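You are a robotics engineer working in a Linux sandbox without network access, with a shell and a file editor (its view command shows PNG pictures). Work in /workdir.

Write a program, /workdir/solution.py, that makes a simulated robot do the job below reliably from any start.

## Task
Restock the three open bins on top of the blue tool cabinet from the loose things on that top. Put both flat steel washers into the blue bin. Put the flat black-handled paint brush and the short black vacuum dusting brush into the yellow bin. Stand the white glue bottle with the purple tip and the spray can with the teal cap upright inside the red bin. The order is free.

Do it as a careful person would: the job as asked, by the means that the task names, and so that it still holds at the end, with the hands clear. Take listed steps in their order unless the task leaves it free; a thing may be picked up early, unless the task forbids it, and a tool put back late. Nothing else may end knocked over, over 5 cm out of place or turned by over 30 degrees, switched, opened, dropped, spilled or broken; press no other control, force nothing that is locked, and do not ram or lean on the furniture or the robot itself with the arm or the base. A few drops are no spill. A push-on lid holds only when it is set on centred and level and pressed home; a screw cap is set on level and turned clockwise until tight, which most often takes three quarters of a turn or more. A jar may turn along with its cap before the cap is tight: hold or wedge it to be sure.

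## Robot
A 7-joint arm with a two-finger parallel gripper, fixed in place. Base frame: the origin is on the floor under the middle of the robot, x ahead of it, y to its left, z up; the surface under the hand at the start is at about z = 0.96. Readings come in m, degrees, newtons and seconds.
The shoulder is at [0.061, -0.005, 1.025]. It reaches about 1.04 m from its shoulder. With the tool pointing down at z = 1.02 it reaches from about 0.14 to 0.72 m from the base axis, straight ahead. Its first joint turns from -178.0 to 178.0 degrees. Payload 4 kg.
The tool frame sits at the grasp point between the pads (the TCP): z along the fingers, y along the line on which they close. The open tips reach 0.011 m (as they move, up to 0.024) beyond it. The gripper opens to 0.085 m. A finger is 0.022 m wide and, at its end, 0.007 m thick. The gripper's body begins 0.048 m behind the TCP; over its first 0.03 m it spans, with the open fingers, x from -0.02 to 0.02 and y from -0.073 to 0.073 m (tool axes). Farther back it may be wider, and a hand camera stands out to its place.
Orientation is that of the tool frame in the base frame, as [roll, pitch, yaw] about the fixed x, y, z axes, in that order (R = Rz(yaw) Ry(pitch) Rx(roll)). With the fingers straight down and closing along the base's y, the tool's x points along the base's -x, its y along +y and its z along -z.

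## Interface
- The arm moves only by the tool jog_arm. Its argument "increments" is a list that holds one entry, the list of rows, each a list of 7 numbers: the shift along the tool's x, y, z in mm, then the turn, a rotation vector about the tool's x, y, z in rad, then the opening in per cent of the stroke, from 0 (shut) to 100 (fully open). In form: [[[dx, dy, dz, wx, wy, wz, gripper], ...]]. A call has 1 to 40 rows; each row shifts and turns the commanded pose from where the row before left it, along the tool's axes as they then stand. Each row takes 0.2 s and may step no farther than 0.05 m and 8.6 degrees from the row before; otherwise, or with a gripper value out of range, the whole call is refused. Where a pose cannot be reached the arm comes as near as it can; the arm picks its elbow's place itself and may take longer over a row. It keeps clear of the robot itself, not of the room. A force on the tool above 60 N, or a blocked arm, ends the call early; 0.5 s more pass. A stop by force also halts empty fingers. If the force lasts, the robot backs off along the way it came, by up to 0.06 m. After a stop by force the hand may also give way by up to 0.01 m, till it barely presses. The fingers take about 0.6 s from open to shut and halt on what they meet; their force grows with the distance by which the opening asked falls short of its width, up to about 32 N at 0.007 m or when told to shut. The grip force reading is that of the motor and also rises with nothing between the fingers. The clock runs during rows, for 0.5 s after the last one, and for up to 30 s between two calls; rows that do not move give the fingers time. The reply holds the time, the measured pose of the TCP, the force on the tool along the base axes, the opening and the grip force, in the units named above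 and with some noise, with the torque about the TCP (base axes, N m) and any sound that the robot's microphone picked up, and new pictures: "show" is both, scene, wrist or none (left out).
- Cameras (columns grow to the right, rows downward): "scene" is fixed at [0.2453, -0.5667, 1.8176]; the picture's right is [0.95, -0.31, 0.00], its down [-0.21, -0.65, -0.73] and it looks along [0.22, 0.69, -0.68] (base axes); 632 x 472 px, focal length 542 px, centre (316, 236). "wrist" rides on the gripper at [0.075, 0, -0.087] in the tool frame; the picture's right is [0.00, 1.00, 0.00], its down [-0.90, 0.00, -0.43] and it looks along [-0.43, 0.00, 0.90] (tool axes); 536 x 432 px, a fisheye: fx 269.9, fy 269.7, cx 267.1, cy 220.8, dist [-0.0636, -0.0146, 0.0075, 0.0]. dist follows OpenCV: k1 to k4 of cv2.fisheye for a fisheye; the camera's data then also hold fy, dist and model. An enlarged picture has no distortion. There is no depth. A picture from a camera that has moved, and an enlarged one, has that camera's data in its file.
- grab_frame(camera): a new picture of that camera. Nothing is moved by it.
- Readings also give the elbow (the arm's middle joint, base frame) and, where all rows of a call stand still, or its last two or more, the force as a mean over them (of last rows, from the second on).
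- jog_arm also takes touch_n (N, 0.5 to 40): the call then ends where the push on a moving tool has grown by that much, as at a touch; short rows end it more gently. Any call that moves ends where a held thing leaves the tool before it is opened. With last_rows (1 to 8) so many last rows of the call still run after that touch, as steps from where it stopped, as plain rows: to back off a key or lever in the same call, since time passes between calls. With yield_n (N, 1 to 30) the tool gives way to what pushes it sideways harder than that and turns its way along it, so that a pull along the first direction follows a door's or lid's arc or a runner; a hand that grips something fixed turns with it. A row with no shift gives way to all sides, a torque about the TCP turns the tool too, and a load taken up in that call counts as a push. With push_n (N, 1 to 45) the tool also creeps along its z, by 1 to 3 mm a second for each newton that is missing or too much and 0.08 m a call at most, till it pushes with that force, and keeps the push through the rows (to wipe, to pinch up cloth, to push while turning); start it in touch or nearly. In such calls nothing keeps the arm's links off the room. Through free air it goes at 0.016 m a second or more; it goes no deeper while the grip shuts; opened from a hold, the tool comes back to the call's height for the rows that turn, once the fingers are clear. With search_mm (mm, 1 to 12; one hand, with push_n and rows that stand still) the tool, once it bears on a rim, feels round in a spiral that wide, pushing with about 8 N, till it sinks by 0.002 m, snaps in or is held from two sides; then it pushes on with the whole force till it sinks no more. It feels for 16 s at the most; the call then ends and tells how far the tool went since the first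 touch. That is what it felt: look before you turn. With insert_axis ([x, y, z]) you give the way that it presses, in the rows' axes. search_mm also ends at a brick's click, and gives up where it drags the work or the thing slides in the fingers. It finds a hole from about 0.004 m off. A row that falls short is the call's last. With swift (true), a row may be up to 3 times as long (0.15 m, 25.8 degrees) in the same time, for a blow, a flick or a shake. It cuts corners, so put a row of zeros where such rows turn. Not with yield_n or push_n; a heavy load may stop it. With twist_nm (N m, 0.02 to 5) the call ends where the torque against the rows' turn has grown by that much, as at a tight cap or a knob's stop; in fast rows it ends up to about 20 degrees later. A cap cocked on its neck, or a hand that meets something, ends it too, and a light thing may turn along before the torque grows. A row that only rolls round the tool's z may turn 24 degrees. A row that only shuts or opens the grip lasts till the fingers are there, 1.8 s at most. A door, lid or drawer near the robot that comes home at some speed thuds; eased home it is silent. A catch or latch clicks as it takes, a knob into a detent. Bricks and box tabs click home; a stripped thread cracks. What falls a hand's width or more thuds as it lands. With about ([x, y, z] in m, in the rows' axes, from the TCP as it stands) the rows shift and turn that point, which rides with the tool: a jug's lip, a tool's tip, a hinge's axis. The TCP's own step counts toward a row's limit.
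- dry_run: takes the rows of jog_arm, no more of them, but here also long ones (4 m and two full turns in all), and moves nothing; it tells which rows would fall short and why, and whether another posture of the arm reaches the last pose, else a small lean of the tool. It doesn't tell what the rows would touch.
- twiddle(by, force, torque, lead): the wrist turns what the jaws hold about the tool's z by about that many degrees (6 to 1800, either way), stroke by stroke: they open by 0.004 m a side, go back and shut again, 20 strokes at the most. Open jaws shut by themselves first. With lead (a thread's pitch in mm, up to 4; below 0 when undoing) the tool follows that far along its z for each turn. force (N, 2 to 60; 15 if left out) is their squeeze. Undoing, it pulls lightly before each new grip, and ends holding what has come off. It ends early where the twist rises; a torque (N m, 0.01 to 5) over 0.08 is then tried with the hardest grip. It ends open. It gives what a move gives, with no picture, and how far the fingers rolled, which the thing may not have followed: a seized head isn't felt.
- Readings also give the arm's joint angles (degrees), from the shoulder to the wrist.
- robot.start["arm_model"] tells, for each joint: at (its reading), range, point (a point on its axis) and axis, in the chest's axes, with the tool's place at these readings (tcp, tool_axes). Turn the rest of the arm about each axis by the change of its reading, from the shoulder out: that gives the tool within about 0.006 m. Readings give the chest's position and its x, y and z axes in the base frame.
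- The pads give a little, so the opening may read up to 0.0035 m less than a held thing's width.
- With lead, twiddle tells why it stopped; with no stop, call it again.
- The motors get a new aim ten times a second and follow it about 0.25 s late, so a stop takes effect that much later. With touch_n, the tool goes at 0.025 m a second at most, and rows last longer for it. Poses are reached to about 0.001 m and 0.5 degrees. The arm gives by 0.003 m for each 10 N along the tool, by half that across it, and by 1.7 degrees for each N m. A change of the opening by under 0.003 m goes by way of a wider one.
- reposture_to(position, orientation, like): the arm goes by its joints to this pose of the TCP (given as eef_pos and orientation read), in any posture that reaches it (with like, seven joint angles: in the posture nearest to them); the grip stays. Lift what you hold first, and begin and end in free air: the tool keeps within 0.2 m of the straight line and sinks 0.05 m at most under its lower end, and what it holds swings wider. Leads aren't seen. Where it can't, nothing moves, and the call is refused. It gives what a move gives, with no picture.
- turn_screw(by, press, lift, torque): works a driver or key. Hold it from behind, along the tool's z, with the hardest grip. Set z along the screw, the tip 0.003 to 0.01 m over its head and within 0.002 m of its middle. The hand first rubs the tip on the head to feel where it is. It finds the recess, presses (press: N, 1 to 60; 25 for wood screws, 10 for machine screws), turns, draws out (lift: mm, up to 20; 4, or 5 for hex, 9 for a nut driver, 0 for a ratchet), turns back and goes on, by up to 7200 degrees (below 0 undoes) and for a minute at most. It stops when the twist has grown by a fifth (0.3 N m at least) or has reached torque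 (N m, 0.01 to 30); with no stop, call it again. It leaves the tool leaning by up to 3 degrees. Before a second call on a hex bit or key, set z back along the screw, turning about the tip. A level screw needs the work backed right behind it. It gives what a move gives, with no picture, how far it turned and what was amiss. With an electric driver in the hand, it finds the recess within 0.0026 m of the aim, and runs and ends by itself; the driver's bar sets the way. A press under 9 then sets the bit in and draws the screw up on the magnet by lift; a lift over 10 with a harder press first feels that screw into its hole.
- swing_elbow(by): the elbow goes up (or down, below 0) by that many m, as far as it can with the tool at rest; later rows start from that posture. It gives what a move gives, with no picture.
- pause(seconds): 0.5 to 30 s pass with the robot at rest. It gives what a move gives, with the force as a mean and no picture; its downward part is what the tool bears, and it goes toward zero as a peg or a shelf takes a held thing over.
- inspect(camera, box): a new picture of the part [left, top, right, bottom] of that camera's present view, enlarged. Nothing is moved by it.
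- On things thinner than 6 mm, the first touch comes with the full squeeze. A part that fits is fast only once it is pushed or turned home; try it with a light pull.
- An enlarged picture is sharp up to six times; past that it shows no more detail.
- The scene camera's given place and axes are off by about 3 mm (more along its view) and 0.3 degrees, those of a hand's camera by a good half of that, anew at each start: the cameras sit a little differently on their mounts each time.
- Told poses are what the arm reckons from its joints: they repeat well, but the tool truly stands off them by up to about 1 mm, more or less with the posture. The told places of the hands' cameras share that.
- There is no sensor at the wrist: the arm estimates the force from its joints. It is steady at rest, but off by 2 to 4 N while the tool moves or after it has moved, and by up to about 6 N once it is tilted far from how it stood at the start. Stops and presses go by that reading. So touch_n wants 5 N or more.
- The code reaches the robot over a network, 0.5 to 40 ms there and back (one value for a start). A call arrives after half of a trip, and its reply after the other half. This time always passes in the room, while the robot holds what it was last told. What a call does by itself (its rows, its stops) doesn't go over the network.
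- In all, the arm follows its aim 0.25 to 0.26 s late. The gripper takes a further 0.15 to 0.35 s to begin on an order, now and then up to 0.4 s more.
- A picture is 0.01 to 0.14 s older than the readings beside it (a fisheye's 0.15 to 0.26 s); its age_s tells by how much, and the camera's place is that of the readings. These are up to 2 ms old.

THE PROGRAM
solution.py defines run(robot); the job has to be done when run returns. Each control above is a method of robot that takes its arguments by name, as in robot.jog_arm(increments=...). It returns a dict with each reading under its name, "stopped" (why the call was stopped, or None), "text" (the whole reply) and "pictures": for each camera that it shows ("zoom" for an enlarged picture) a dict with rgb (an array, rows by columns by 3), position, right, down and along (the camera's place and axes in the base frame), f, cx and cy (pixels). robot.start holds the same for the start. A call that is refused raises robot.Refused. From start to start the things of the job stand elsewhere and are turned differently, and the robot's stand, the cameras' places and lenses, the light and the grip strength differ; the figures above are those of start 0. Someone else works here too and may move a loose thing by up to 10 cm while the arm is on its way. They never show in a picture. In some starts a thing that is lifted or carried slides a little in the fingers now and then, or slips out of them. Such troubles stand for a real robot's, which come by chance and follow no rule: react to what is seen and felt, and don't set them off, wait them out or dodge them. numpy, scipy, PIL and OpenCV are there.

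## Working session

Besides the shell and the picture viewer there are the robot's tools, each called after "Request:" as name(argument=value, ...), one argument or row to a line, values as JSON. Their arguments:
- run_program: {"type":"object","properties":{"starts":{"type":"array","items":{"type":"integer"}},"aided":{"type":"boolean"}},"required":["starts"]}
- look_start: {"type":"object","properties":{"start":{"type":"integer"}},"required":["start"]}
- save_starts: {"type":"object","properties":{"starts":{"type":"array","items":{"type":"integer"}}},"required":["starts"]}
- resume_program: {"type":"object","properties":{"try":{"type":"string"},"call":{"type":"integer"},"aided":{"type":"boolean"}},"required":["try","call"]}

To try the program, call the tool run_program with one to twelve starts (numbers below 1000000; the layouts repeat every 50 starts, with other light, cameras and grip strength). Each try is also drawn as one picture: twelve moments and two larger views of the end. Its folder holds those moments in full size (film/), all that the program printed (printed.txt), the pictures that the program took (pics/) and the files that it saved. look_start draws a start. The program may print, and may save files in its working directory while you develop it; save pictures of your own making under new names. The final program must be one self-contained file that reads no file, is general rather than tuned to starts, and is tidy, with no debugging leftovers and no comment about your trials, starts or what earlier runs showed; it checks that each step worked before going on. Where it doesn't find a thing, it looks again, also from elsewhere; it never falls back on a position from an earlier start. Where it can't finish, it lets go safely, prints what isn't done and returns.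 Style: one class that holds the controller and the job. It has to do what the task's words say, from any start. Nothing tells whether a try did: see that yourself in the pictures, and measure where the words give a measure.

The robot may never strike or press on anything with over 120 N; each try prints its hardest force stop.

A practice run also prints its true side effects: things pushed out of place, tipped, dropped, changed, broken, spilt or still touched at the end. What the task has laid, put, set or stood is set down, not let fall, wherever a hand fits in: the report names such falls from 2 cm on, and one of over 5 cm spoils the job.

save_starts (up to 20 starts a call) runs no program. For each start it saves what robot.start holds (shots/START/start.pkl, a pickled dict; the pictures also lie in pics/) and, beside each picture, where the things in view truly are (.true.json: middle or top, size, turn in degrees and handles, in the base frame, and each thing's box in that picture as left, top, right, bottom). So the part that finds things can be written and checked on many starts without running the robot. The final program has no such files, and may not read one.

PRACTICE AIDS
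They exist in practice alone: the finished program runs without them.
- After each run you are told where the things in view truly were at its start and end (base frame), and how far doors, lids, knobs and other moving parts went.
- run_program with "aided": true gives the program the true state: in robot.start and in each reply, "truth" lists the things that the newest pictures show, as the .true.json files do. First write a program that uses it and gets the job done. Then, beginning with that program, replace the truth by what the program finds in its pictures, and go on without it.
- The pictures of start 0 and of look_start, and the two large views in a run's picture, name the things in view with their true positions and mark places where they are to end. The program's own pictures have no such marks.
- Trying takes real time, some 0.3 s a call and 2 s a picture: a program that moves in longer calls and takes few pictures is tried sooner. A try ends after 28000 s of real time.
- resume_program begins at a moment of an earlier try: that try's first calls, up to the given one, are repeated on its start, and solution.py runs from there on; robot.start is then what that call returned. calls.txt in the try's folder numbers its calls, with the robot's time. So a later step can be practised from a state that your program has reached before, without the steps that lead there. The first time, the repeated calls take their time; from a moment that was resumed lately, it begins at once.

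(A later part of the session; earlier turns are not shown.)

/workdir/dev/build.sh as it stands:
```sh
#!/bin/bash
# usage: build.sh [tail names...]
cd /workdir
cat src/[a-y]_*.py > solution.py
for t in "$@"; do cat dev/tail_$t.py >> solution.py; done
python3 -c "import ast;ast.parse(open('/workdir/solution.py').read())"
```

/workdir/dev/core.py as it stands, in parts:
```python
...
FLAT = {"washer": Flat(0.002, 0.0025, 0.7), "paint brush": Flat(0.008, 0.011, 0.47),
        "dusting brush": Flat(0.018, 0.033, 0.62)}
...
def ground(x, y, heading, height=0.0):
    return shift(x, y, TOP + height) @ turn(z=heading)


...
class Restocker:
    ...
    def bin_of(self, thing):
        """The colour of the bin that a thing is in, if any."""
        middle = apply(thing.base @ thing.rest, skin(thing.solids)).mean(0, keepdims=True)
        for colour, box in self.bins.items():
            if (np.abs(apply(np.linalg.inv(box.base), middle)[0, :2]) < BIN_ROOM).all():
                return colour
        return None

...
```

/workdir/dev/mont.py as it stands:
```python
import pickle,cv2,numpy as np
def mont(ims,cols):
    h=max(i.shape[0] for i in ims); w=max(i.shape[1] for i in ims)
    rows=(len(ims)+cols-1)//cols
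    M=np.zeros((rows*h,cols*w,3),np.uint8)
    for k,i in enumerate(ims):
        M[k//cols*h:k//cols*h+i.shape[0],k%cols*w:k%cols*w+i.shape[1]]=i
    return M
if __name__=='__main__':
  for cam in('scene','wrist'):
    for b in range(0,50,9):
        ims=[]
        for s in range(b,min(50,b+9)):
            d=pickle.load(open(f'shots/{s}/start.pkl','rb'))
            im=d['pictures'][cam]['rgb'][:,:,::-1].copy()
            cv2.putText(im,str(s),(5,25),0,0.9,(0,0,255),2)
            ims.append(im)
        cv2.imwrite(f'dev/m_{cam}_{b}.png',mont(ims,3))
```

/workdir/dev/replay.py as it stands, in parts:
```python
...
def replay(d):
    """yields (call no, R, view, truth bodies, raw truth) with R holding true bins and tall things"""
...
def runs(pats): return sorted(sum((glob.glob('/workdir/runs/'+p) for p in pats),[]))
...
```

```bash
cd /workdir; cat src/c_look.py src/d_plan.py
```

```text
    def glance(self, camera="wrist"):
        return self.view(self.robot.grab_frame(camera=camera)["pictures"][camera], camera == "wrist")

    def close_up(self, point, radius):
        """An enlarged picture of what is round a point, by the hand's camera."""
        lens = self.robot.start["pictures"]["wrist"]
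        point = apply(tool_pose(self.robot.start) @ np.linalg.inv(self.pose), point[None])[0]
        column, row = project(lens, point)
        half = lens["f"] * np.arctan(radius / np.linalg.norm(point - lens["position"]))
        box = np.clip([column - half, row - half, column + half, row + half],
                      0, lens["rgb"].shape[1::-1] * 2)
        reply = self.robot.inspect(camera="wrist", box=[int(side) for side in box])
        return self.view(reply["pictures"]["zoom"], True)

    def look_from(self, point, height=0.37):
        """Bring the hand's camera straight over a point, leaning the tool out as reach demands."""
        azimuth = np.arctan2(*(point[:2] - self.shoulder[:2])[::-1])
        poses = (ground(*point[:2], azimuth, height) @ turn(y=-np.linspace(0.44, 1.0, 15))
                 @ DOWN @ shift(*-CAMERA))
        self.travel(poses[self.strain(poses).argmin()], STROKE)

    def bin_of(self, thing):
        """The colour of the bin that a thing is in, if any."""
        middle = apply(thing.base @ thing.rest, skin(thing.solids)).mean(0, keepdims=True)
        for colour, box in self.bins.items():
            if (np.abs(apply(np.linalg.inv(box.base), middle)[0, :2]) < BIN_ROOM).all():
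                return colour
        return None

    def is_done(self, thing):
        fallen = thing.kind in TALL and thing.rest[2, 2] < 0.5
        return self.bin_of(thing) == JOB[thing.kind].bin and not fallen

    def missing(self, kind):
        return JOB[kind].count - sum(thing.kind == kind for thing in self.things)

    def add_things(self, found):
        """Note those of the sightings that are of things whose place is not known."""
        for thing in found:
            known = [other.base[:2, 3] for other in self.things if other.kind == thing.kind]
            if self.missing(thing.kind) and all(np.linalg.norm(thing.base[:2, 3] - place) > 0.015
                                                for place in known):
                self.things.append(thing)
                self.note("ADD", thing.kind, thing.base[:3, 3], np.degrees(heading_of(thing.base)))

    def move_bin(self, colour, base):
        """Note a bin's new place, with all that lies in it."""
        box = self.bins[colour]
        inside = [thing for thing in self.things if self.bin_of(thing) == colour]
        for thing in inside + self.contents[colour]:
            thing.base = shift(*(base - box.base)[:2, 3]) @ thing.base
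        box.base = base
        self.note("BIN", colour, base[:2, 3], np.degrees(heading_of(base)))

    def look_for_cabinet(self):
        for azimuth in (0, 0.35, -0.35):
            self.travel(turn(z=azimuth) @ ground(0.48, 0, 0, 0.34) @ turn(y=-0.44) @ DOWN, STROKE)
            self.cabinet = self.find_cabinet([self.glance(), self.glance("scene")])
            if self.cabinet:
                return
        raise RuntimeError("the cabinet is not to be seen")

    def sweep(self, depth):
        """Wide and close views from a row of places across the top, a little different each time."""
        side = 1 if self.pose[1, 3] > self.cabinet.base[1, 3] else -1
        depth, width = self.random.uniform((depth - 0.02, 0.21), (depth + 0.02, 0.26))
        wide, close = [], []
        for y in side * np.linspace(width, -width, 5):
            point = (self.cabinet.base @ shift(depth, y))[:3, 3]
            self.look_from(point)
            wide.append(self.glance())
            close.append(self.close_up(point + (0.03, 0, 0), 0.2))
        return wide + [self.glance("scene")], close

    def survey(self):
        """Look over the top and into the bins, and from further places while something is missing."""
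        if not self.cabinet:
            self.look_for_cabinet()
        self.things = [thing for thing in self.things if thing.kind in FLAT and self.is_done(thing)]
        for row, depth in enumerate((-0.1, 0.06, -0.17)):
            wide, close = self.sweep(depth)
            for colour in BINS:
                if colour not in self.bins:
                    self.bins[colour] = body("bin", self.find_bin(wide, colour)[0])
            for kind in filter(self.missing, JOB):
                self.add_things(self.find_tall(wide, kind, self.cabinet.base, MAT) if kind in TALL else
                                self.distinct(sum((self.find_flat(view, kind) for view in close), [])))
            for colour in BINS if row == 0 else ():
                self.look_into(colour)
            if not any(map(self.missing, JOB)):
                return

    def locate_bin(self, views, colour):
        """Note just where a bin is. Its back is the end with neither a cut-out nor a label."""
        base, misfit = self.fit(views, colour, self.bins[colour].base, (0.015, 0.015, 0.1))
        self.note("refit", colour, misfit)
        if misfit > 0.4:
            base, misfit = min((base, misfit), self.find_bin(views, colour), key=lambda fit: fit[1])
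        if misfit > 0.6:
            raise RuntimeError(f"the {colour} bin is not to be seen")
        back = np.mgrid[0.116:0.117, -0.045:0.05:0.015, 0.045:0.12:0.012].reshape(3, -1).T
        ends = [base, base @ turn(z=np.pi)]
        gaps = [self.stray([(view, colour, self.in_sight(view, colour, pose, back)) for view in views],
                           pose) for pose in ends]
        self.note("ends", colour, *gaps)
        self.move_bin(colour, ends[np.argmin(gaps)])

    def look_into(self, colour):
        """Look into a bin from above: note its place, what it held before, and what has come in."""
        middle = self.bins[colour].base[:3, 3]
        self.look_from(middle + self.random.uniform((-0.05, -0.01, 0), (-0.01, 0.01, 0)))
        wide, close = [self.glance(), self.glance("scene")], self.close_up(middle, 0.15)
        self.locate_bin(wide, colour)
        self.look_round(wide)
        for kind in filter(self.missing, JOB):
            self.add_things(self.find_flat(close, kind, colour) if kind in FLAT
                            else self.find_tall(wide, kind, self.bins[colour].base, (0.13, 0.13)))
        if not any(self.bin_of(thing) == colour for thing in self.things):
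            self.contents[colour] = self.find_contents(close, colour)

    def look_round(self, views):
        """Follow the tall things that are seen to have been moved; tell whether any was."""
        moved = False
        for thing in [thing for thing in self.things if thing.kind in TALL]:
            base, misfit = self.fit(views, thing.kind, thing.base, (0.12, 0.12, 0.4), thing.rest, 300)
            before, after = (self.stray(self.marks(views, thing.kind, pose), pose)
                             for pose in (thing.base @ thing.rest, base @ thing.rest))
            self.note("round", thing.kind, before, after, misfit, np.linalg.norm((base - thing.base)[:2, 3]))
            if misfit < 0.4 and after < before - 0.15:
                self.note("MOVED", thing.kind)
                thing.base, moved = base, True
        return moved

    def look_again(self, thing, views):
        """A fresh sighting of a thing near its last place, or None."""
        if thing.kind in TALL:
            found = self.find_tall(views, thing.kind, thing.base, (0.13, 0.13))
        else:
            found = self.find_flat(self.close_up(thing.base[:3, 3], 0.14), thing.kind,
                                   self.bin_of(thing), (thing.base, 0.16))
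        found = min(found[:JOB[thing.kind].count], default=None,
                    key=lambda other: np.linalg.norm((other.base - thing.base)[:2, 3]))
        self.note("again", thing.kind, found and found.base[:3, 3], found and apart(found.base, thing.base))
        return found

    # ---------------------------------------------------------------- planning

    def obstacles(self, without=None):
        """What the hand keeps well clear of, and the low things that it may come close to."""
        things = [thing for thing in self.things + sum(self.contents.values(), [])
                  if thing is not without]
        high = [thing for thing in things if thing.kind in TALL] + list(self.bins.values())
        return (high + [self.cabinet] if self.cabinet else high,
                [thing for thing in things if thing.kind not in TALL])

    def strain(self, poses):
        """A penalty for tool poses near the end of the arm's reach or of a joint, elbow up."""
        upper, fore, hand = self.links
        x, z = poses[..., :3, 0], poses[..., :3, 2]
        wrist = poses[..., :3, 3] - hand * z - self.shoulder
        span, level = np.linalg.norm(wrist, axis=-1), np.linalg.norm(wrist[..., :2], axis=-1)
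        rise = np.arctan2(wrist[..., 2], level) + np.arccos(
            np.clip((upper ** 2 + span ** 2 - fore ** 2) / (2 * upper * span), -1, 1))
        elbow = wrist * (upper * np.cos(rise) / level)[..., None]
        elbow[..., 2] = upper * np.sin(rise)
        forearm = wrist - elbow
        forearm /= np.linalg.norm(forearm, axis=-1, keepdims=True)
        bend = np.arccos(np.clip((forearm * z).sum(-1), -1, 1))
        hinge = np.cross(forearm, z)
        roll = np.arctan2((x * hinge).sum(-1), (x * np.cross(z, hinge)).sum(-1))
        return (over(span, upper + fore - 0.022, 0.005) + over(-span, -0.33, 0.015)
                + over(bend, 1.9, 0.05) + over(-bend, -0.3, 0.08) + over(abs(roll), 2.45, 0.12)
                + over(-elbow[..., 2], -0.21, 0.02))

    @staticmethod
    def room(poses, opening, bodies, load=None):
        """The clearance of the hand, with a load (points in the tool frame), at each pose."""
        balls = hand_balls(opening)
        middles = apply(poses, balls[:, :3])
        above_mat = middles[..., 2] - TOP + FAR * (balls[:, 2] > -0.015)
        room = (np.minimum(distance(middles, bodies), above_mat) - balls[:, 3]).min(-1)
        return room if load is None else np.minimum(room, distance(apply(poses, load), bodies).min(-1))

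    @staticmethod
    def crowding(room, wanted):
        return over(-room, -wanted, wanted / 2) + over(-room, -wanted / 4, 0.001)

    @staticmethod
    def grips(kind, spin, pitch, roll, at):
        """Tool poses that grip a thing, in its ground frame. With a pitch the camera goes up."""
        width = JOB[kind].width
        if "brush" in kind:
            spin = np.pi * np.round(spin / np.pi)
        height, depth = {"spray can": (0.117, 0.011),
                         "glue bottle": (0.1415, 0.013),
                         "dusting brush": (0.018, 0.012)}.get(kind, (0, 0))
        low_corner = 0 if depth else np.clip(0.03 * pitch, -0.009, 0.009)
        grips = (shift(at, 0, height) @ turn(z=spin) @ turn(y=-pitch) @ turn(x=roll) @ DOWN
                 @ shift(low_corner, 0, depth - tip_reach(width)))
        lowest = apply(grips, tip_corners(width))[..., 2].min(-1)
        return shift(z=np.maximum((0.003 if depth else 0) - lowest, 0)) @ grips

    def pick_cost(self, thing, grips):
        """The cost of coming down to each grip and of lifting the thing."""
        high, low = self.obstacles(without=thing)
        opening, poses = JOB[thing.kind].come, (thing.base @ grips)[:, None]
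        way = poses @ shift(z=-HOVER * np.array([0, 0.4, 1]))
        lifted = shift(z=np.array([0.03, 0.15])) @ poses
        way = np.concatenate([way, lifted[:, :1]], 1)
        return (self.crowding(self.room(way, opening, high).min(1), 0.016)
                + 0.5 * self.crowding(self.room(poses[:, 0], opening, low) + 0.002, 0.008)
                + self.strain(way).max(1) + self.strain(lifted[:, 1]))

    def placings(self, thing, grips, choices):
        """For grips and choices within PLACING: poses over the bin, poses in it, and their cost."""
        x, y, yaw, lean_x, lean_y, gap, gate_x, gate_y, gate_lean = choices.T
        job, is_tall = JOB[thing.kind], thing.kind in TALL
        target = self.bins[job.bin].base
        if is_tall:
            lean_x = lean_y = gap = gate_x = gate_y = gate_lean = 0 * x
        held = np.linalg.inv(grips)
        load = apply(held @ thing.rest, skin(thing.solids))
        spot = lean(lean_x, lean_y) @ turn(z=yaw - heading_of(grips)) @ grips
        spot[:, :3, 3] = apply(target, np.column_stack([x, y, 0 * x])) - 0.015 * spot[:, :3, 2]
        lowest = np.minimum(apply(spot, load)[..., 2].min(-1),
                            apply(spot, tip_corners(job.width))[..., 2].min(-1))
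        spot = shift(z=TOP + BIN_FLOOR + gap - lowest) @ spot
        outward = target[:2, 3] / np.linalg.norm(target[:2, 3])
        gate = lean(*np.outer(outward, gate_lean)) @ spot
        gate[:, :3, 3] = spot[:, :3, 3] + np.column_stack([gate_x, gate_y, 0 * x + 0.145])
        way = np.concatenate([spot[:, None], between(shift(z=NEAR) @ spot, gate, 5)], 1)
        high, low = self.obstacles(without=thing)
        lies = spot @ held
        cost = (self.crowding(self.room(way, job.go, high, load[:, None]).min(1), 0.012)
                + 0.3 * self.crowding(self.room(spot, job.go, low, load) + 0.004, 0.01)
                + self.strain(way).max(1)
                + over(lies[:, 2, 3], TOP + BIN_FLOOR, 0.012) + (1 - lies[:, 2, 2]) * 5
                + (gate_x ** 2 + gate_y ** 2) * 30 + gate_lean ** 2 + 0.1 * yaw ** 2)
        others = [other.base[:2, 3] for other in self.things
                  if other is not thing and self.bin_of(other) == job.bin]
        if is_tall:
            cost += self.crowding(distance(apply(spot, load), high).min(-1), 0.024)
            if not others:
                far_end = np.sign(target[:2, 0] @ outward)
                depth = far_end * (np.linalg.inv(target) @ lies)[:, 0, 3]
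                cost += over(-depth, -0.045, 0.01)
        elif thing.kind == "washer" and others:
            cost += over(-np.linalg.norm(lies[:, :2, 3] - others[0], axis=1), -0.04, 0.02)
        return gate, spot, cost

    def plan_grip(self, thing):
        """The grip that suits both the thing's place and its bin best, and its cost."""
        def cost(tries):
            grips = self.grips(thing.kind, *tries[:, :4].T)
            pitch, roll, at = tries[:, 1:4].T
            return (self.pick_cost(thing, grips) + self.placings(thing, grips, tries[:, 4:])[2]
                    + 1.5 * pitch ** 2 + (roll / 0.5) ** 2 + (at / 0.05) ** 2)

        job = JOB[thing.kind]
        spin = -heading_of(thing.base)
        low = np.r_[spin - np.pi, job.pitch[0], -job.roll, job.span, PLACING[0]]
        high = np.r_[spin + np.pi, job.pitch[1], job.roll, 0, PLACING[1]]
        axis = wrap(2 * heading_of(self.bins[job.bin].base)) / 2
        seeds = [(spin, pitch, 0, job.span / 3, x, 0, axis, 0, 0, 0, 0, 0, 0.15)
                 for pitch in np.clip((0, 0.25, 0.5), *job.pitch) for x in (-0.045, 0, 0.045)]
        best, cost = self.minimise(cost, low, high, 1200, 22, 170, seeds)
        self.note("plan", thing.kind, best.round(3).tolist(), round(cost, 2))
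        return self.grips(thing.kind, *best[:4]), best[4:], cost

    def plan_drag(self, thing):
        """Where shut fingers press on a flat thing, and the shift that draws it into the open."""
        def touches(tries):
            at, yaw, pitch, roll = tries[:, :4].T
            corner = shift(np.clip(0.1 * pitch, -0.011, 0.011), np.clip(0.05 * roll, -0.007, 0.007))
            return (thing.base @ shift(at, 0, FLAT[thing.kind].top) @ turn(z=yaw + spin)
                    @ turn(y=-pitch) @ turn(x=-roll) @ DOWN @ corner @ shift(z=-tip_reach(0)))

        def cost(tries):
            at, yaw, pitch, roll, x, y, grip_spin, grip_at = tries.T
            moves = shift(*np.linspace([0 * x, 0 * y], [x, y], 6, axis=-1))
            way = moves @ touches(tries)[:, None]
            way = np.concatenate([way, way[:, [0, -1]] @ shift(z=-HOVER / 2),
                                  way[:, [0, -1]] @ shift(z=-HOVER)], 1)
            room = distance(apply(moves, outside), high + low).min(-1)
            grips = self.grips(thing.kind, grip_spin, 0.3 * job.pitch[1], 0, grip_at)
            return (self.crowding(self.room(way, 0, high).min(1), 0.014) + self.strain(way).max(1)
                    + over(np.minimum(room[:, 0], 0.01), room.min(1), 0.004)
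                    + 3 * self.pick_cost(thing, np.linalg.inv(thing.base) @ moves[:, -1] @ thing.base @ grips)
                    + over(-abs(pitch), -0.25, 0.25) + pitch ** 2 + 4 * roll ** 2 + 0.1 * yaw ** 2
                    + (x ** 2 + y ** 2) * 30 + (at ** 2 + grip_at ** 2) * 200)

        job, spin = JOB[thing.kind], -heading_of(thing.base)
        high, low = self.obstacles(without=thing)
        outside = apply(thing.base @ thing.rest, skin(thing.solids))
        best, cost = self.minimise(cost, (job.span, -2.4, -0.9, -0.5, -0.2, -0.2, spin - np.pi, job.span),
                                   (-job.span / 2, 2.4, 0.9, 0.5, 0.1, 0.2, spin + np.pi, 0), 2000, 22, 170)
        self.note("drag", thing.kind, best, cost)
        return touches(best[None])[0], shift(*best[4:6]), cost

    def plan_way(self, goal, opening):
        """Waypoints (place, lean and yaw) on which the hand and its load get to the goal freely."""
        def ways(tries):
            points = np.tile(ends[[0, 0, 1, 1]], (len(tries), 1, 1))
            detour = tries.reshape(-1, 2, 4)
            points[:, 1:3, :3] += detour[..., :3]
            points[:, 1:3, 3:5] += detour[..., 3:] * outward
            return points

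        def trouble(tries, steps=7):
            points = ways(tries)
            share = (np.arange(steps)[:, None] + 1) / steps
            poses = to_pose(points[:, :-1, None] + share * np.diff(points, axis=1)[:, :, None])
            poses = poses.reshape(len(tries), -1, 4, 4)
            gone = np.linalg.norm(poses[..., None, :3, 3] - ends[:, :3], axis=-1)
            wanted = np.minimum((at_ends + 0.1 * np.maximum(gone - 0.04, 0)).min(-1), 0.025)
            cost = over(wanted - self.room(poses, opening, high, load), 0.001, 0.004)
            cost += np.maximum(self.strain(poses) - strained * (gone[..., 0] < 0.1), 0)
            if load is not None:
                height = apply(poses, load)[..., 2].min(-1) - TOP
                aside = np.linalg.norm(poses[..., None, :2, 3] - ends[:, :2], axis=-1).min(-1)
                cost += over(np.minimum(2 * aside, 0.06), height, 0.015)
                if self.held.kind in TALL:
                    cost += over(1 - (poses @ self.held.base)[..., 2, 2], 0.002, 0.02)
            return cost.max(1)

        def cost(tries):
            steps = np.diff(ways(tries), axis=1)[..., :5] * (1, 1, 1, 0.2, 0.2)
            return trouble(tries) + np.linalg.norm(steps, axis=-1).sum(1)

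        high = self.obstacles()[0]
        load = apply(self.held.base @ self.held.rest, skin(self.held.solids)) if self.held else None
        ends = np.array([self.here(), to_vector(goal)])
        at_ends = self.room(to_pose(ends), opening, high, load)
        strained = self.strain(self.pose)
        outward = ends[:, :2] / np.linalg.norm(ends[:, :2], axis=1, keepdims=True)
        seeds = np.array([np.column_stack([np.zeros((2, 2)), np.maximum(level - ends[:, 2], 0),
                                           [leaning] * 2]).ravel()
                          for level in (TOP, *np.arange(1.1, 1.34, 0.03)) for leaning in (0, 0.2)])
        best = seeds[cost(seeds).argmin()]
        if trouble(best[None], 25)[0] > 0.05:
            best, _ = self.minimise(cost, (-0.15, -0.15, 0, -0.3) * 2, (0.1, 0.15, 0.25, 0.6) * 2,
                                    150, 12, 60, seeds)
        self.note("way", best.round(3).tolist(), trouble(best[None], 25)[0].round(2))
        if trouble(best[None], 25)[0] > 6:
            raise RuntimeError("there is no free way for the hand")
        return ways(best[None])[0, 1:]
```

```bash
cd /workdir; cat src/e_move.py src/f_job.py; cat dev/tail_log.py; cat dev/ed.py; cat dev/ev.py
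```

```text
    # ---------------------------------------------------------------- moving

    def here(self):
        """The commanded place, lean and yaw, the yaw counted as the last joint is wound."""
        vector = to_vector(self.aim)
        wound = np.radians(self.reading["joint angles"][6]) + np.arctan2(vector[1], vector[0])
        vector[5] = wound + wrap(vector[5] - wound)
        return vector

    def holds(self, kind):
        """Whether the fingers squeeze something as wide as a thing of this kind."""
        return (JOB[kind].least < self.reading["gripper_width"] and self.reading["finger_force"] > 1.5
                and "left the tool" not in (self.reading["stopped"] or ""))

    def jog(self, poses, **options):
        """Go through poses, one to a row; tell whether the tool has got to the last."""
        poses = np.array([self.aim, *poses])
        steps = np.linalg.inv(poses[:-1]) @ poses[1:]
        rows = np.column_stack([1000 * steps[:, :3, 3],
                                Rotation.from_matrix(steps[:, :3, :3]).as_rotvec(),
                                np.full(len(steps), 100 * self.opening / STROKE)])
        self.reading = self.robot.jog_arm(increments=[rows.tolist()], **options)
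        arrived = not self.reading["stopped"] and apart(poses[-1], self.pose) < 0.006
        way = np.concatenate(between(poses[:-1], poses[1:], 12))
        self.aim = poses[-1] if arrived else way[apart(way, self.pose).argmin()]
        if apart(self.aim, self.pose) > (0.006 if arrived else 0.003):
            self.aim = self.pose
        if self.held and not self.holds(self.held.kind):
            kind, self.held = self.held.kind, None
            raise RuntimeError(f"the {kind} slipped out of the fingers")
        return arrived

    def follow(self, waypoints, pace, **options):
        """Go through waypoints by steps of the pace; tell whether the last one was reached."""
        points = [self.here()]
        for waypoint in waypoints:
            way = waypoint - points[-1]
            swing = np.hypot(np.linalg.norm(way[3:5]), way[5]) / min(0.11, 4 * pace)
            count = int(np.ceil(max(np.linalg.norm(way[:3]) / pace, swing) - 0.01))
            points += [*np.linspace(points[-1], waypoint, count + 1)[1:]]
        poses = to_pose(np.array(points[1:] + points[-1:] * 2))
        return all(self.jog(poses[first:first + 40], **options) for first in range(0, len(poses), 40))

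    def slide(self, *poses, pace=0.015, **options):
        """Go along short straight lines that are known to be free."""
        waypoints = to_vector(np.array(poses))
        waypoints[:, 5] = self.here()[5] + wrap(waypoints[:, 5] - self.here()[5])
        return self.follow(waypoints, pace, **options)

    def travel(self, goal, opening):
        """Go to a pose by a free way, with the fingers at this opening."""
        for _ in range(3):
            waypoints = self.plan_way(goal, max(opening, self.reading["gripper_width"]))
            self.opening = opening
            if self.follow(waypoints, 0.022 if self.held else 0.04):
                return
            if self.reading["stopped"]:
                break
            self.reading = self.robot.swing_elbow(by=0.3)
        raise RuntimeError("the arm did not get where it was sent")

    def touch_down(self, goal):
        """Sink to a pose, or a little below it, until the tool or its load bears on something."""
        for _ in range(4):
            before = self.pose[2, 3]
            self.slide(shift(z=-0.005) @ goal, pace=0.0015, touch_n=6)
            if self.pose[2, 3] < goal[2, 3] + 0.001 or before - self.pose[2, 3] < 0.0015:
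                return
            self.slide(shift(z=0.001) @ self.aim)

    def set_fingers(self, opening):
        self.opening = opening
        self.jog([self.aim] * 3)

    # ---------------------------------------------------------------- the job

    def approach(self, thing):
        """Bring the open fingers over a thing that is seen to be still there; give the plan."""
        doubted = False
        for attempt in range(8):
            self.look_from(thing.base[:3, 3])
            views = [self.glance(), self.glance("scene")]
            self.look_round(views)
            seen = self.look_again(thing, views)
            if not seen:
                raise RuntimeError(f"the {thing.kind} is not where it was")
            aside = np.linalg.norm((seen.base - thing.base)[:2, 3])
            thing.base, thing.rest = seen.base, seen.rest
            if aside > 0.03:
                continue
            grip, choice, cost = self.plan_grip(thing)
            tight = cost > 8 or self.pick_cost(thing, grip[None])[0] > 1.5
            if tight and attempt < 5 and thing.kind in FLAT and self.drag(thing):
                continue
            if cost > 30:
                raise RuntimeError(f"the hand has no room for the {thing.kind}")
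            self.travel(thing.base @ grip @ shift(z=-HOVER), JOB[thing.kind].come)
            views = [self.glance(), self.glance("scene")]
            if not self.look_round(views):
                seen = self.look_again(thing, views)
                if doubted or (seen and apart(seen.base, thing.base) < 0.012):
                    return grip, choice
                doubted = True
        raise RuntimeError(f"the {thing.kind} does not stay in one place")

    def drag(self, thing):
        """Draw a flat thing out of a tight place under the fingertips; tell whether that was tried."""
        touch, move, cost = self.plan_drag(thing)
        if cost > 30 or np.linalg.norm(move[:2, 3]) < 0.006:
            return False
        self.travel(touch @ shift(z=-HOVER), 0)
        if self.slide(shift(z=0.005) @ touch, pace=0.005, touch_n=8):
            self.touch_down(touch)
            self.slide(shift(z=-0.001) @ self.aim, shift(z=-0.001) @ move @ self.aim, pace=0.004)
            thing.base = move @ thing.base
        self.slide(self.aim @ shift(z=-HOVER))
        return True

    def pick(self, thing, grip):
        job, goal = JOB[thing.kind], thing.base @ grip
        thin = thing.kind in ("washer", "paint brush")
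        arrived = self.slide(shift(z=0.005 * thin) @ goal, pace=0.005, touch_n=8)
        if arrived and thin:
            self.touch_down(shift(z=-0.001) @ goal)
            self.slide(shift(z=-0.0008) @ self.aim)
        for opening in job.squeeze if arrived else ():
            self.set_fingers(opening)
        if not self.holds(thing.kind) or self.reading["gripper_width"] > job.width + 0.007:
            self.set_fingers(job.come)
            self.slide(goal @ shift(z=-HOVER))
            raise RuntimeError(f"the grip on the {thing.kind} failed")
        self.things = [other for other in self.things if other is not thing]
        self.held = body(thing.kind, np.linalg.inv(grip), thing.rest)
        self.held.origin = goal
        self.slide(shift(z=0.03) @ goal, pace=0.006)

    def place(self, thing, grip, choice):
        def placings(tries):
            return self.placings(thing, np.tile(grip, (len(tries), 1, 1)), tries)

        job = JOB[thing.kind]
        for _ in range(4):
            choice, cost = self.minimise(lambda tries: placings(tries)[2], *PLACING, 300, 12, 100,
                                         [choice])
            (gate,), (spot,), _ = placings(choice[None])
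            self.note("placing", choice, cost)
            self.travel(gate, self.opening)
            if self.look_round([self.glance(), self.glance("scene")]):
                continue
            near = shift(z=NEAR) @ spot
            if not self.slide(near, pace=0.005, touch_n=8):
                self.slide(gate)
                continue
            self.touch_down(shift(z=-choice[5]) @ spot)
            self.held = None
            self.set_fingers(job.go)
            self.slide(near, gate, pace=0.012)
            return
        raise RuntimeError(f"the {thing.kind} does not go into the {job.bin} bin")

    def stow(self, thing):
        colour = JOB[thing.kind].bin
        grip, choice = self.approach(thing)
        self.pick(thing, grip)
        self.place(thing, grip, choice)
        unseen = self.missing(thing.kind)
        self.look_into(colour)
        if self.missing(thing.kind) == unseen:
            raise RuntimeError(f"the {thing.kind} is not to be seen in the {colour} bin")

    def put_back(self):
        """Set what is in the hand down where it was taken, or failing that on what is below it."""
        job, origin = JOB[self.held.kind], self.held.origin
        with suppress(RuntimeError):
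            self.travel(shift(z=0.03) @ origin, self.opening)
        self.touch_down(shift(z=origin[2, 3] - self.aim[2, 3]) @ self.aim)
        self.held = None
        self.set_fingers(job.come)
        self.slide(self.aim @ shift(z=-HOVER))

    def work(self, failures):
        """See where everything is and stow it, first what has given the least trouble."""
        self.survey()
        while todo := [thing for thing in self.things if not self.is_done(thing)
                       and failures[thing.kind] < ATTEMPTS * JOB[thing.kind].count]:
            thing = min(todo, key=lambda thing: (failures[thing.kind] // 3, list(JOB).index(thing.kind)))
            failures[thing.kind] += 1
            self.stow(thing)
        for kind in filter(self.missing, JOB):
            if failures[kind] < ATTEMPTS * JOB[kind].count:
                failures[kind] += JOB[kind].count
                raise RuntimeError(f"a {kind} is not to be seen")

    def run(self):
        failures = dict.fromkeys(JOB, 0)
        for _ in range(4 * ATTEMPTS):
            try:
                self.work(failures)
                break
            except (RuntimeError, self.robot.Refused) as trouble:
                print(f"Looking again: {trouble}.")
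                self.note("TROUBLE", trouble)
            with suppress(RuntimeError, self.robot.Refused):
                if self.held:
                    self.put_back()
        with suppress(RuntimeError, self.robot.Refused):
            if self.cabinet:
                self.look_from((self.cabinet.base @ shift(-0.15))[:3, 3], 0.42)
        for kind, job in JOB.items():
            done = sum(thing.kind == kind and self.is_done(thing) for thing in self.things)
            if done < job.count:
                print(f"Not done: {job.count - done} {kind} for the {job.bin} bin.")


def run(robot):
    Restocker(robot).run()


import pickle as _pickle, time as _time, traceback as _tb
NAMES={'black dusting brush attachment':'dusting brush','black-handled paint brush':'paint brush','contact cleaner can':'spray can','glue bottle':'glue bottle','parts bin':'bin','washer':'washer','toothbrush':'toothbrush'}
def truth_bodies(things):
    out=[]
    for t in things:
        k=NAMES.get(t['name'])
        if not k: continue
        c=t.get('centre',t.get('top')); yaw=np.radians(t['yaw'])
        if k=='dusting brush': b=body(k,ground(c[0],c[1],yaw+np.radians(87))@shift(0,0.0145),lying(0.018,-1.9))
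        elif k=='toothbrush': b=body(k,ground(c[0],c[1],yaw,0.004),solids=[(0,0,0.0085,0.095,0.0075,0.0085,0)])
        else: b=body(k,ground(c[0],c[1],yaw+np.pi/2))
        if not any(o.kind==k and np.linalg.norm(o.base[:2,3]-b.base[:2,3])<0.005 for o in out): out.append(b)
    return out
class Spy:
    def __init__(s,robot):
        s._r=robot; s.start=robot.start; s.Refused=robot.Refused; s.f=open('notes.txt','w'); s.log=[]; s.truth=[]; s.n=0
    def __getattr__(s,name):
        def call(**kw):
            r=getattr(s._r,name)(**kw); s.n+=1
            s.log.append((name,kw,r))
            if r.get('truth'): s.truth=r['truth']
            if 'eef_pos' in r:
                o={k:v for k,v in kw.items() if k!='increments'}
                print(f"#{s.n}",name,len(kw['increments'][0]) if 'increments' in kw else '',o or '','t',r['clock'],r['eef_pos'],r['orientation'],'F',r['force'],'w',r['gripper_width'],r['finger_force'],'q',[round(v) for v in r['joint angles']],r['stopped'] or '',[l for l in r['text'].split('\n') if 'heard' in l or 'short' in l] or '',file=s.f,flush=True)
            else: print(f"#{s.n}",name,kw,file=s.f,flush=True)
            return r
        return call
class Logged(Restocker):
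    def note(s,*w):
        print('   ',f'[{_time.process_time():.0f}]',*[round(float(x),3) if isinstance(x,(float,np.floating)) else x.round(3).tolist() if isinstance(x,np.ndarray) else x for x in w],file=s.robot.f,flush=True)
def run(robot):
    spy=Spy(robot)
    try: Dev(spy).run()
    except Exception: _tb.print_exc(); _tb.print_exc(file=spy.f)
    finally:
        spy.f.flush(); _pickle.dump((dict(robot.start),[(n,k,dict(r)) for n,k,r in spy.log]),open('log.pkl','wb'))
Dev=Logged
def sub(p,a,b):
    p='/workdir/'+p; s=open(p).read(); assert s.count(a)==1,(p,a,s.count(a)); open(p,'w').write(s.replace(a,b))
def span(p,a,b,new):
    p='/workdir/'+p; s=open(p).read(); i=s.index(a); j=s.index(b,i) if b else len(s); open(p,'w').write(s[:i]+new+s[j:])
import sys,glob,pickle,numpy as np
from scipy.spatial.transform import Rotation as Ro
from scipy.optimize import linear_sum_assignment as lsa
SH={'black dusting brush attachment':'dust','black-handled paint brush':'paint','contact cleaner can':'can','glue bottle':'glue','parts bin':'bin','washer':'washer','toothbrush':'tooth'}
for d in sorted(sum((glob.glob(f'/workdir/runs/{a}') for a in sys.argv[1:]),[])):
    st,L=pickle.load(open(d+'/log.pkl','rb')); out=[]; S={}; fmax=0
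    for i,(n,k,r) in enumerate([('start',{},st)]+L):
        if 'eef_pos' in r: p=np.array(r['eef_pos']); R=Ro.from_euler('xyz',r['orientation'],degrees=True).as_matrix(); ff=r['finger_force']; w=r['gripper_width']; fmax=max(fmax,ff)
        out+=[f'#{i} '+l for l in r['text'].split('\n') if 'heard' in l]
        for name,nm in SH.items():
            T=[t for t in r.get('truth') or [] if t['name']==name and 'centre' in t]; O=S.setdefault(nm,[]); N={'bin':3,'washer':2}.get(nm,1)
            new=[]
            for t in T:
                c=np.array(t['centre']); rel=R.T@(c-p)
                new.append(dict(c=c,rel=rel,t=t,held=ff>2 and w>0.005 and np.linalg.norm(rel)<(0.035 if nm=='washer' else 0.12) and nm not in('bin','tooth') and abs(rel[1])<0.02))
            C=np.array([[min(np.linalg.norm(o['c']-a['c']),0.005+0.05*np.linalg.norm(o['rel']-a['rel']) if o['held'] else 9) for o in O] for a in new]).reshape(len(new),len(O))
            m=dict(zip(*lsa(np.sqrt(C))))
            for j,a in enumerate(new):
                if j not in m or (len(O)<N and C[j,m[j]]>0.11): O.append(a); continue
                o=O[m[j]]; dc=a['c']-o['c']; dr=a['rel']-o['rel']; both=o['held'] and a['held']
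                lim=0.0025 if both or nm=='bin' else 0.018 if nm=='dust' and o['held'] else 0.007
                if np.linalg.norm(dr if both else dc)>lim and not (w<0.002 and not o['held'] and nm in('washer','paint') and abs(dc[2])<0.002):
                    out.append(f"#{i} {nm} {'slid' if both else 'fell' if o['held'] else 'moved'} {(1000*(dr if both else dc)).round().astype(int).tolist()} tilt {o['t']['tilt']}>{a['t']['tilt']} d{1000*np.linalg.norm(p-o['c']):.0f} w{1000*w:.0f}")
                o.update(a)
    print('==',d.split('/')[-1],f'grip {fmax:.0f}:','; '.join(out[:10]))
```

```bash
cd /workdir; cat dev/replay.py; echo ------; cat dev/ov.py; echo -----; cat dev/tplan.py; echo -----; cat dev/tail_can.py; nproc; free -g | head -2; du -sh runs
```

```text
import os; os.environ['OMP_NUM_THREADS']=os.environ['OPENBLAS_NUM_THREADS']='1'
from lib import *
LAY=pickle.load(open('/workdir/dev/lay.pkl','rb'))
def replay(d):
    """yields (call no, R, view, truth bodies, raw truth) with R holding true bins and tall things"""
    st,L=pickle.load(open(d+'/log.pkl','rb')); s=int(d.split('start')[-1])%50
    R=Restocker(types.SimpleNamespace(start=st)); cab,bins,things=LAY[s]
    R.cabinet=body('cabinet',cab.base); R.bins={c:body('bin',b.base) for c,b in bins.items()}; tall={t.kind:body(t.kind,t.base) for t in things if t.kind in TALL}
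    for i,(n,k,r) in enumerate(L,1):
        if 'eef_pos' in r: R.reading=r
        if n in('grab_frame','inspect'):
            T=truth_bodies(r['truth']); tall.update({t.kind:t for t in T if t.kind in TALL}); R.things=list(tall.values())
            v=R.view(list(r['pictures'].values())[0],k['camera']=='wrist'); v['zoom']=n=='inspect'
            yield i,R,v,T,r['truth']
def runs(pats): return sorted(sum((glob.glob('/workdir/runs/'+p) for p in pats),[]))
def onmat(raw,word): return [t for t in raw if word in t['name'] and t['centre'][2]<{'paint':0.9675,'dusting':0.981,'washer':0.9625}[word]]
------
# ov.py run scale cols calls...  : pictures with colour masks and true outlines
from replay import *
from mont import mont
d=runs([sys.argv[1]])[0]; sc=float(sys.argv[2]); cols=int(sys.argv[3]); want=[int(a) for a in sys.argv[4:]]
ims=[]
for i,R,v,T,raw in replay(d):
    if i not in want: continue
    a=v['rgb'].copy(); m=np.zeros_like(a)
    for c,col in dict(white=(200,200,200),red=(255,0,0),yellow=(255,255,0),blue=(0,0,255),teal=(0,255,200),purple=(255,0,255)).items(): m[colour_mask(v,c)]=col
    m[v['hidden']]=m[v['hidden']]//3+(0,60,0)
    for nm,t in [*R.bins.items(),*[(t.kind,t) for t in R.things]]:
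        for c,parts in coloured_parts(nm).items():
            for x,y in zip(*project(v,apply(t.base,np.vstack(parts)[::3]))):
                if abs(x)<2000 and abs(y)<2000: cv2.circle(m,(int(x),int(y)),1,(0,255,0),-1)
    for im in (a,m): ims.append(cv2.resize(im[...,::-1],None,fx=sc,fy=sc,interpolation=cv2.INTER_AREA))
cv2.imwrite('/workdir/dev/v.png',mont(ims,cols))
-----
import os; os.environ['OMP_NUM_THREADS']=os.environ['OPENBLAS_NUM_THREADS']='1'
from lib import *
LAY=pickle.load(open('lay.pkl','rb'))
def one(s):
    d,T=start(s); R=Restocker(types.SimpleNamespace(start=d))
    cab,bins,things=LAY[s]
    R.cabinet=body('cabinet',cab.base); R.bins={c:body('bin',b.base) for c,b in bins.items()}; R.things=[body(t.kind,t.base,t.rest) for t in things]
    R.contents['yellow']=[body('other',R.bins['yellow'].base@shift(-0.002,-0.042,0.004),solids=[(0,0,0.006,0.095,0.0075,0.006,0)])]
    t0=time.time(); out=[]
    for kind in [k for k in JOB if k[0] in os.environ.get("K","sgpdw")]:
        for th in [t for t in R.things if t.kind==kind]:
            th.base0=th.base; N=[]; R.note=lambda *a:N.append(a)
            grip,ch,c=R.plan_grip(th)
            gate,spot,pc=R.placings(th,grip[None],ch[None]); hi,lo=R.obstacles(th)
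            r1=R.room(th.base@grip,JOB[kind].come,hi); r2=R.room(np.concatenate([spot,between(shift(z=NEAR)@spot[0],gate[0],20)]),JOB[kind].go,hi,apply(np.linalg.inv(grip)@th.rest,skin(th.solids))).min()
            th.base=spot[0]@np.linalg.inv(grip)
            out.append(f"{kind[0]} c{c:.1f} p{np.degrees(N[-1][2][1]):.0f} y{np.degrees(to_vector(th.base0@grip)[5]):.0f},{np.degrees(to_vector(spot[0])[5]):.0f} r{r1*1000:.0f}/{r2*1000:.0f}"+('' if kind in TALL else f" t{np.degrees(np.arccos(min(1,th.base[2,2]))):.0f} h{(th.base[2,3]-0.964)*1000:.0f}"))
            th.base=ground(*th.base[:2,3],heading_of(th.base),0.004)
    return f"{s} {time.time()-t0:.0f}s "+' | '.join(out)
if __name__=='__main__':
    from multiprocessing import Pool
    for r in Pool(2).imap(one,[int(a) for a in sys.argv[1:]] or range(50)): print(r,flush=True)
-----


def run(robot):
    R=Restocker(robot); R.cabinet=None
    def tru(r): 
        T={t['name']:t for t in r.get('truth') or [] if 'centre' in t}
        return T.get('contact cleaner can'),T.get('lid'),T.get('glue bottle')
    R.look_from(np.array([0.45,-0.15,0.96])); c,l,g=tru(robot.grab_frame(camera='wrist'))
    R.things=[body('glue bottle',ground(*g['centre'][:2],0))] if g else []
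    out=[]
    for i in range(14):
        th=body('spray can',ground(*c['centre'][:2],0))
        sp=np.linspace(-1.2,1.2,25); G=R.grips('spray can',sp,0.85,0,0); k=(R.pick_cost(th,G)+0.01*sp**2).argmin(); goal=th.base@G[k]
        if i==0: R.things.append(th); R.travel(goal@shift(z=-HOVER),STROKE); R.things.pop()
        R.slide(goal,pace=0.01); R.set_fingers(0); o=[]; bad=False
        for poses,pace in (([shift(z=0.03)@goal],0.006),([shift(z=0.145)@goal],0.022),([shift(0.2,0,0.145)@goal],0.022),([shift(z=0.145)@goal],0.022),([shift(z=0.035)@goal],0.005)):
            R.slide(*poses,pace=pace); r=R.reading; c,l,g=tru(r)
            s=round(1000*(r['eef_pos'][2]-c['centre'][2]-0.040)) if c else None
            o.append(str(s)+''.join(' '+x[7:] for x in r['text'].split('\n') if 'heard' in x))
            if not c or c['tilt']>20 or not R.holds('spray can') or 'pop' in r['text']: bad=True; break
        if bad or abs(s)>1: out.append(f"{i}:{','.join(o)} tilt {c and c['tilt']}")
        if bad: 
            c,l,g=tru(robot.pause(seconds=2)); out.append(str([(t['centre'],t['tilt']) for t in (c,l) if t])+f" w{r['gripper_width']}"); break
        R.touch_down(goal); R.set_fingers(STROKE); c,l,g=tru(R.reading)
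    print(i+1,'cycles',' | '.join(out))
2
               total        used        free      shared  buff/cache   available
Mem:               3           0           3           0           0           3
4.4G	runs
```

View /workdir/dev/m_scene_18.png

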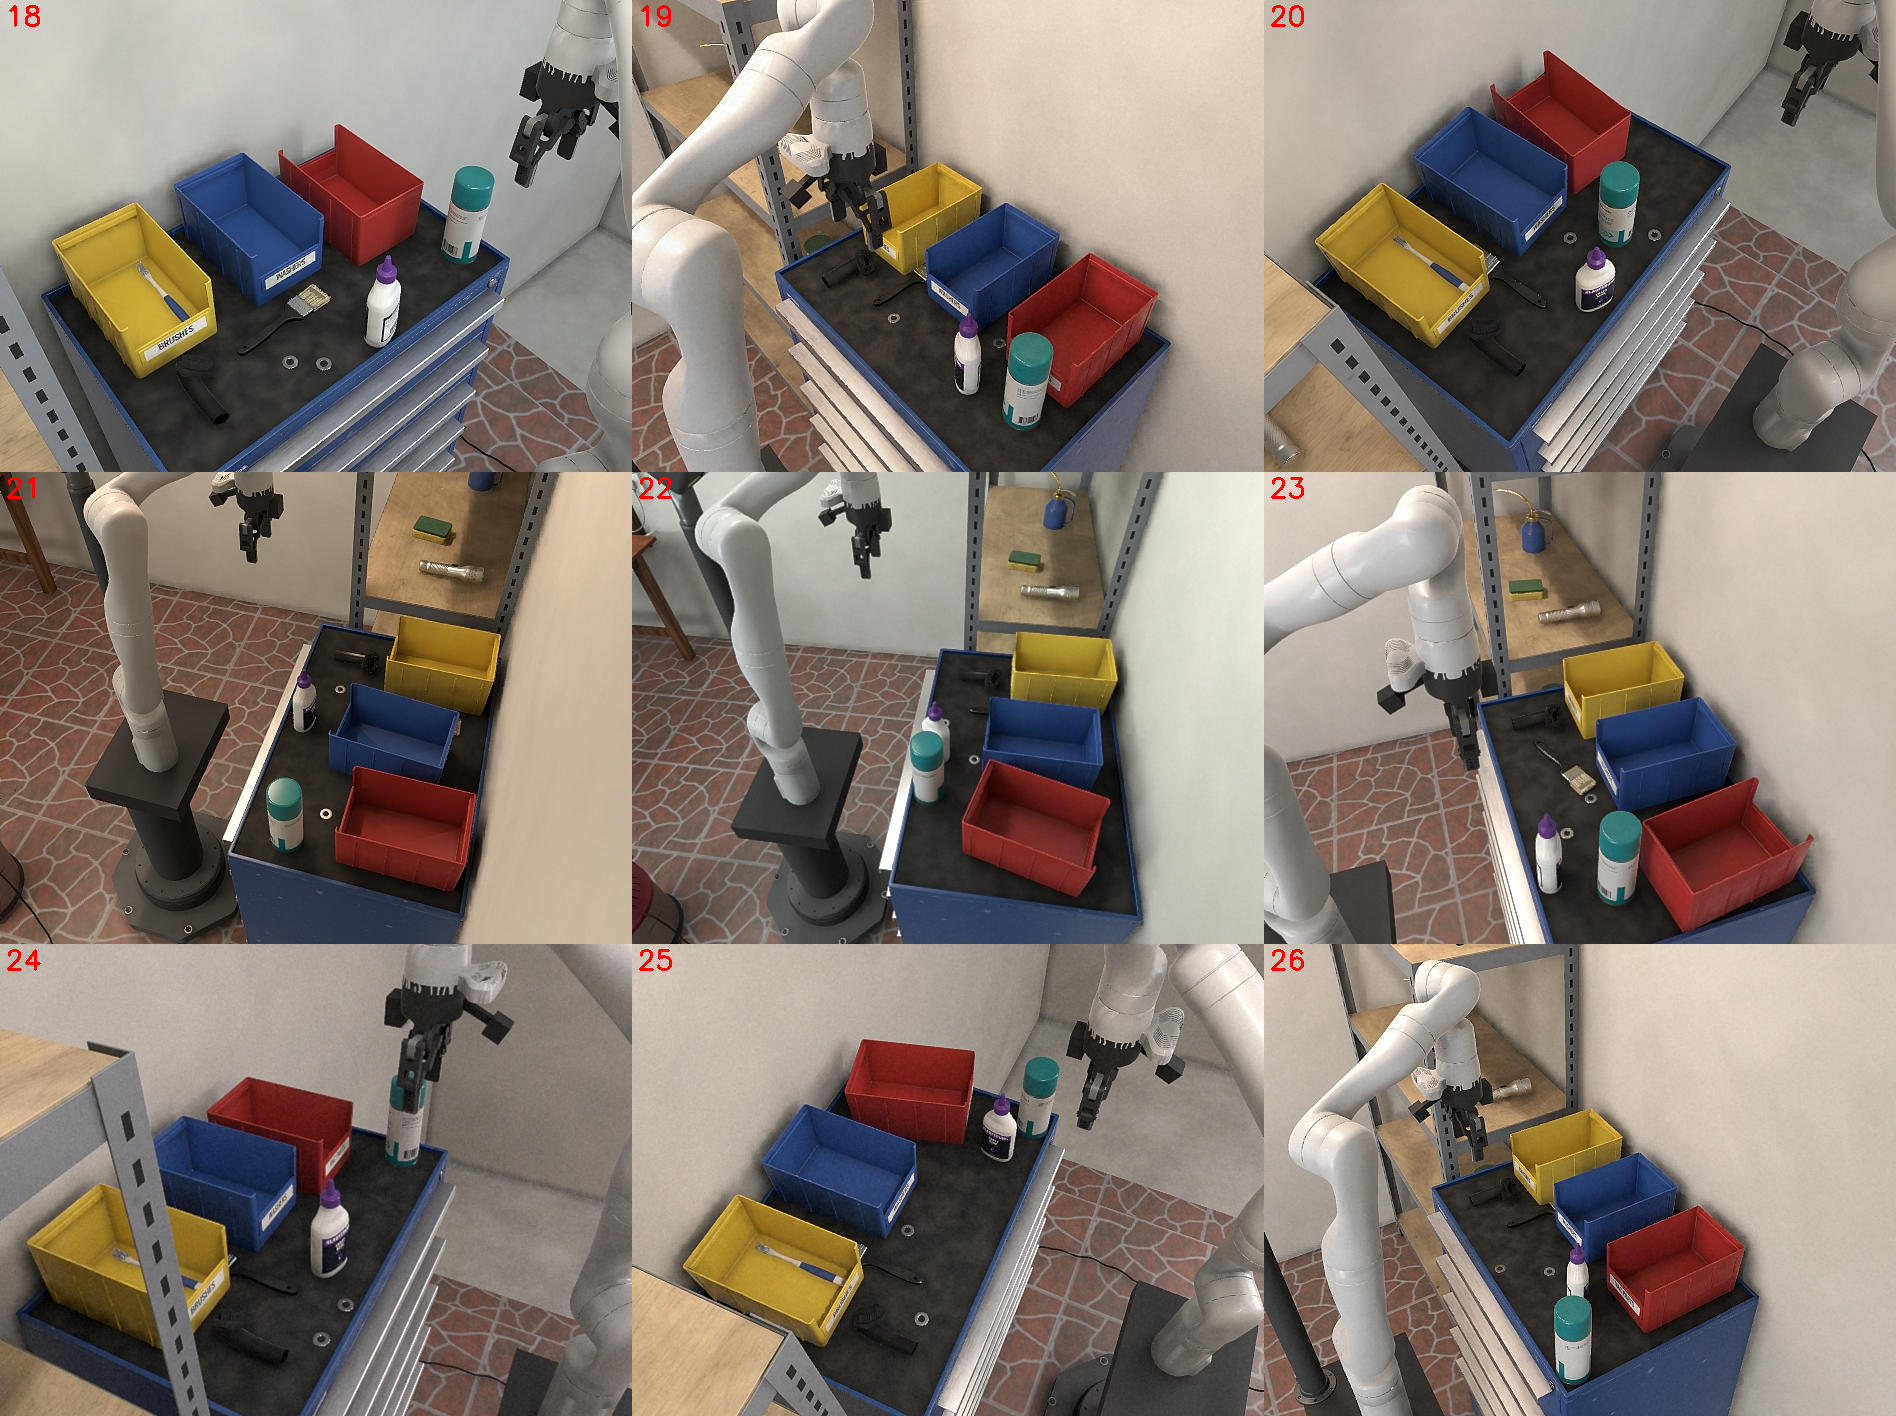

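```bash
cd /workdir; df -h . | tail -1; cat dev/lib.py; cat > dev/mkbin.py <<'E'
# collect the close-ups into bins, with truth, into binviews.pkl
from replay import *
import re
out=[]
for d in runs(sys.argv[1:]):
    N=open(d+'/notes.txt').read().split('\n'); want={}; last=None
    for l in N:
        m=re.match(r'#(\d+) inspect',l)
        if m: last=int(m[1])
        m=re.search(r'BIN (\w+) \[(\S+), (\S+)\] (\S+)',l)
        if m and last: want[last]=(m[1],ground(float(m[2]),float(m[3]),np.radians(float(m[4])))); last=None
    cnt={}
    for i,R,v,T,raw in replay(d):
        if i not in want: continue
        c,b=want[i]; R.bins[c].base=b
        ins=[(t.kind,t.base) for t in T if t.kind in FLAT and R.bin_of(t)==c]
        key=(c,len(ins)); cnt[key]=cnt.get(key,0)+1
        if cnt[key]>2: continue
        v.pop('hsv')
        out.append((d.split('/')[-1],i,c,v,{k:x.base for k,x in R.bins.items()},[(t.kind,t.base) for t in R.things],ins))
print(len(out)); pickle.dump(out,open('binviews.pkl','wb'))
E
dev/build.sh log; cd dev; time python3 mkbin.py '020_*' '022_*' '019_*'
```

```text
/dev/vda        252G  6.0G   76G   8% /
import sys,glob,json,pickle,time,types,numpy as np,cv2
src=''.join(open(f).read() for f in sorted(glob.glob('/workdir/src/[a-y]_*.py')))
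open('/workdir/dev/core.py','w').write(src)
sys.path.insert(0,'/workdir/dev')
from core import *
NAMES={'black dusting brush attachment':'dusting brush','black-handled paint brush':'paint brush','contact cleaner can':'spray can','glue bottle':'glue bottle','parts bin':'bin','washer':'washer'}
def truth_bodies(things):
    out=[]
    for t in things:
        k=NAMES.get(t['name'])
        if not k: continue
        c=t.get('centre',t.get('top')); yaw=np.radians(t['yaw'])
        if k=='dusting brush': b=body(k,ground(c[0],c[1],yaw+np.radians(87))@shift(0,0.0145),lying(0.018,-1.9))
        else: b=body(k,ground(c[0],c[1],yaw+np.pi/2))
        if not any(o.kind==k and np.linalg.norm(o.base[:2,3]-b.base[:2,3])<0.005 for o in out): out.append(b)
    return out
def start(s):
    d=pickle.load(open(f'/workdir/shots/{s}/start.pkl','rb'))
    T=sum((json.load(open(f'/workdir/shots/{s}/pics/000_{c}.true.json'))['things'] for c in('scene','wrist')),[])
    return d,truth_bodies(T)
def err(b,T):
    if b is None: return 'NONE'
    c=[t for t in T if t.kind==b.kind]
    if not c: return '?'
    t=min(c,key=lambda t:np.linalg.norm(t.base[:2,3]-b.base[:2,3])); d=1000*(b.base[:2,3]-t.base[:2,3])
    return f"({d[0]:.0f},{d[1]:.0f}"+(f",{np.degrees(wrap(heading_of(b.base)-heading_of(t.base))):.0f}" if b.kind in('bin','paint brush','dusting brush') else '')+')'
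175
real	0m27.375s
user	0m26.229s
sys	0m3.673s
```

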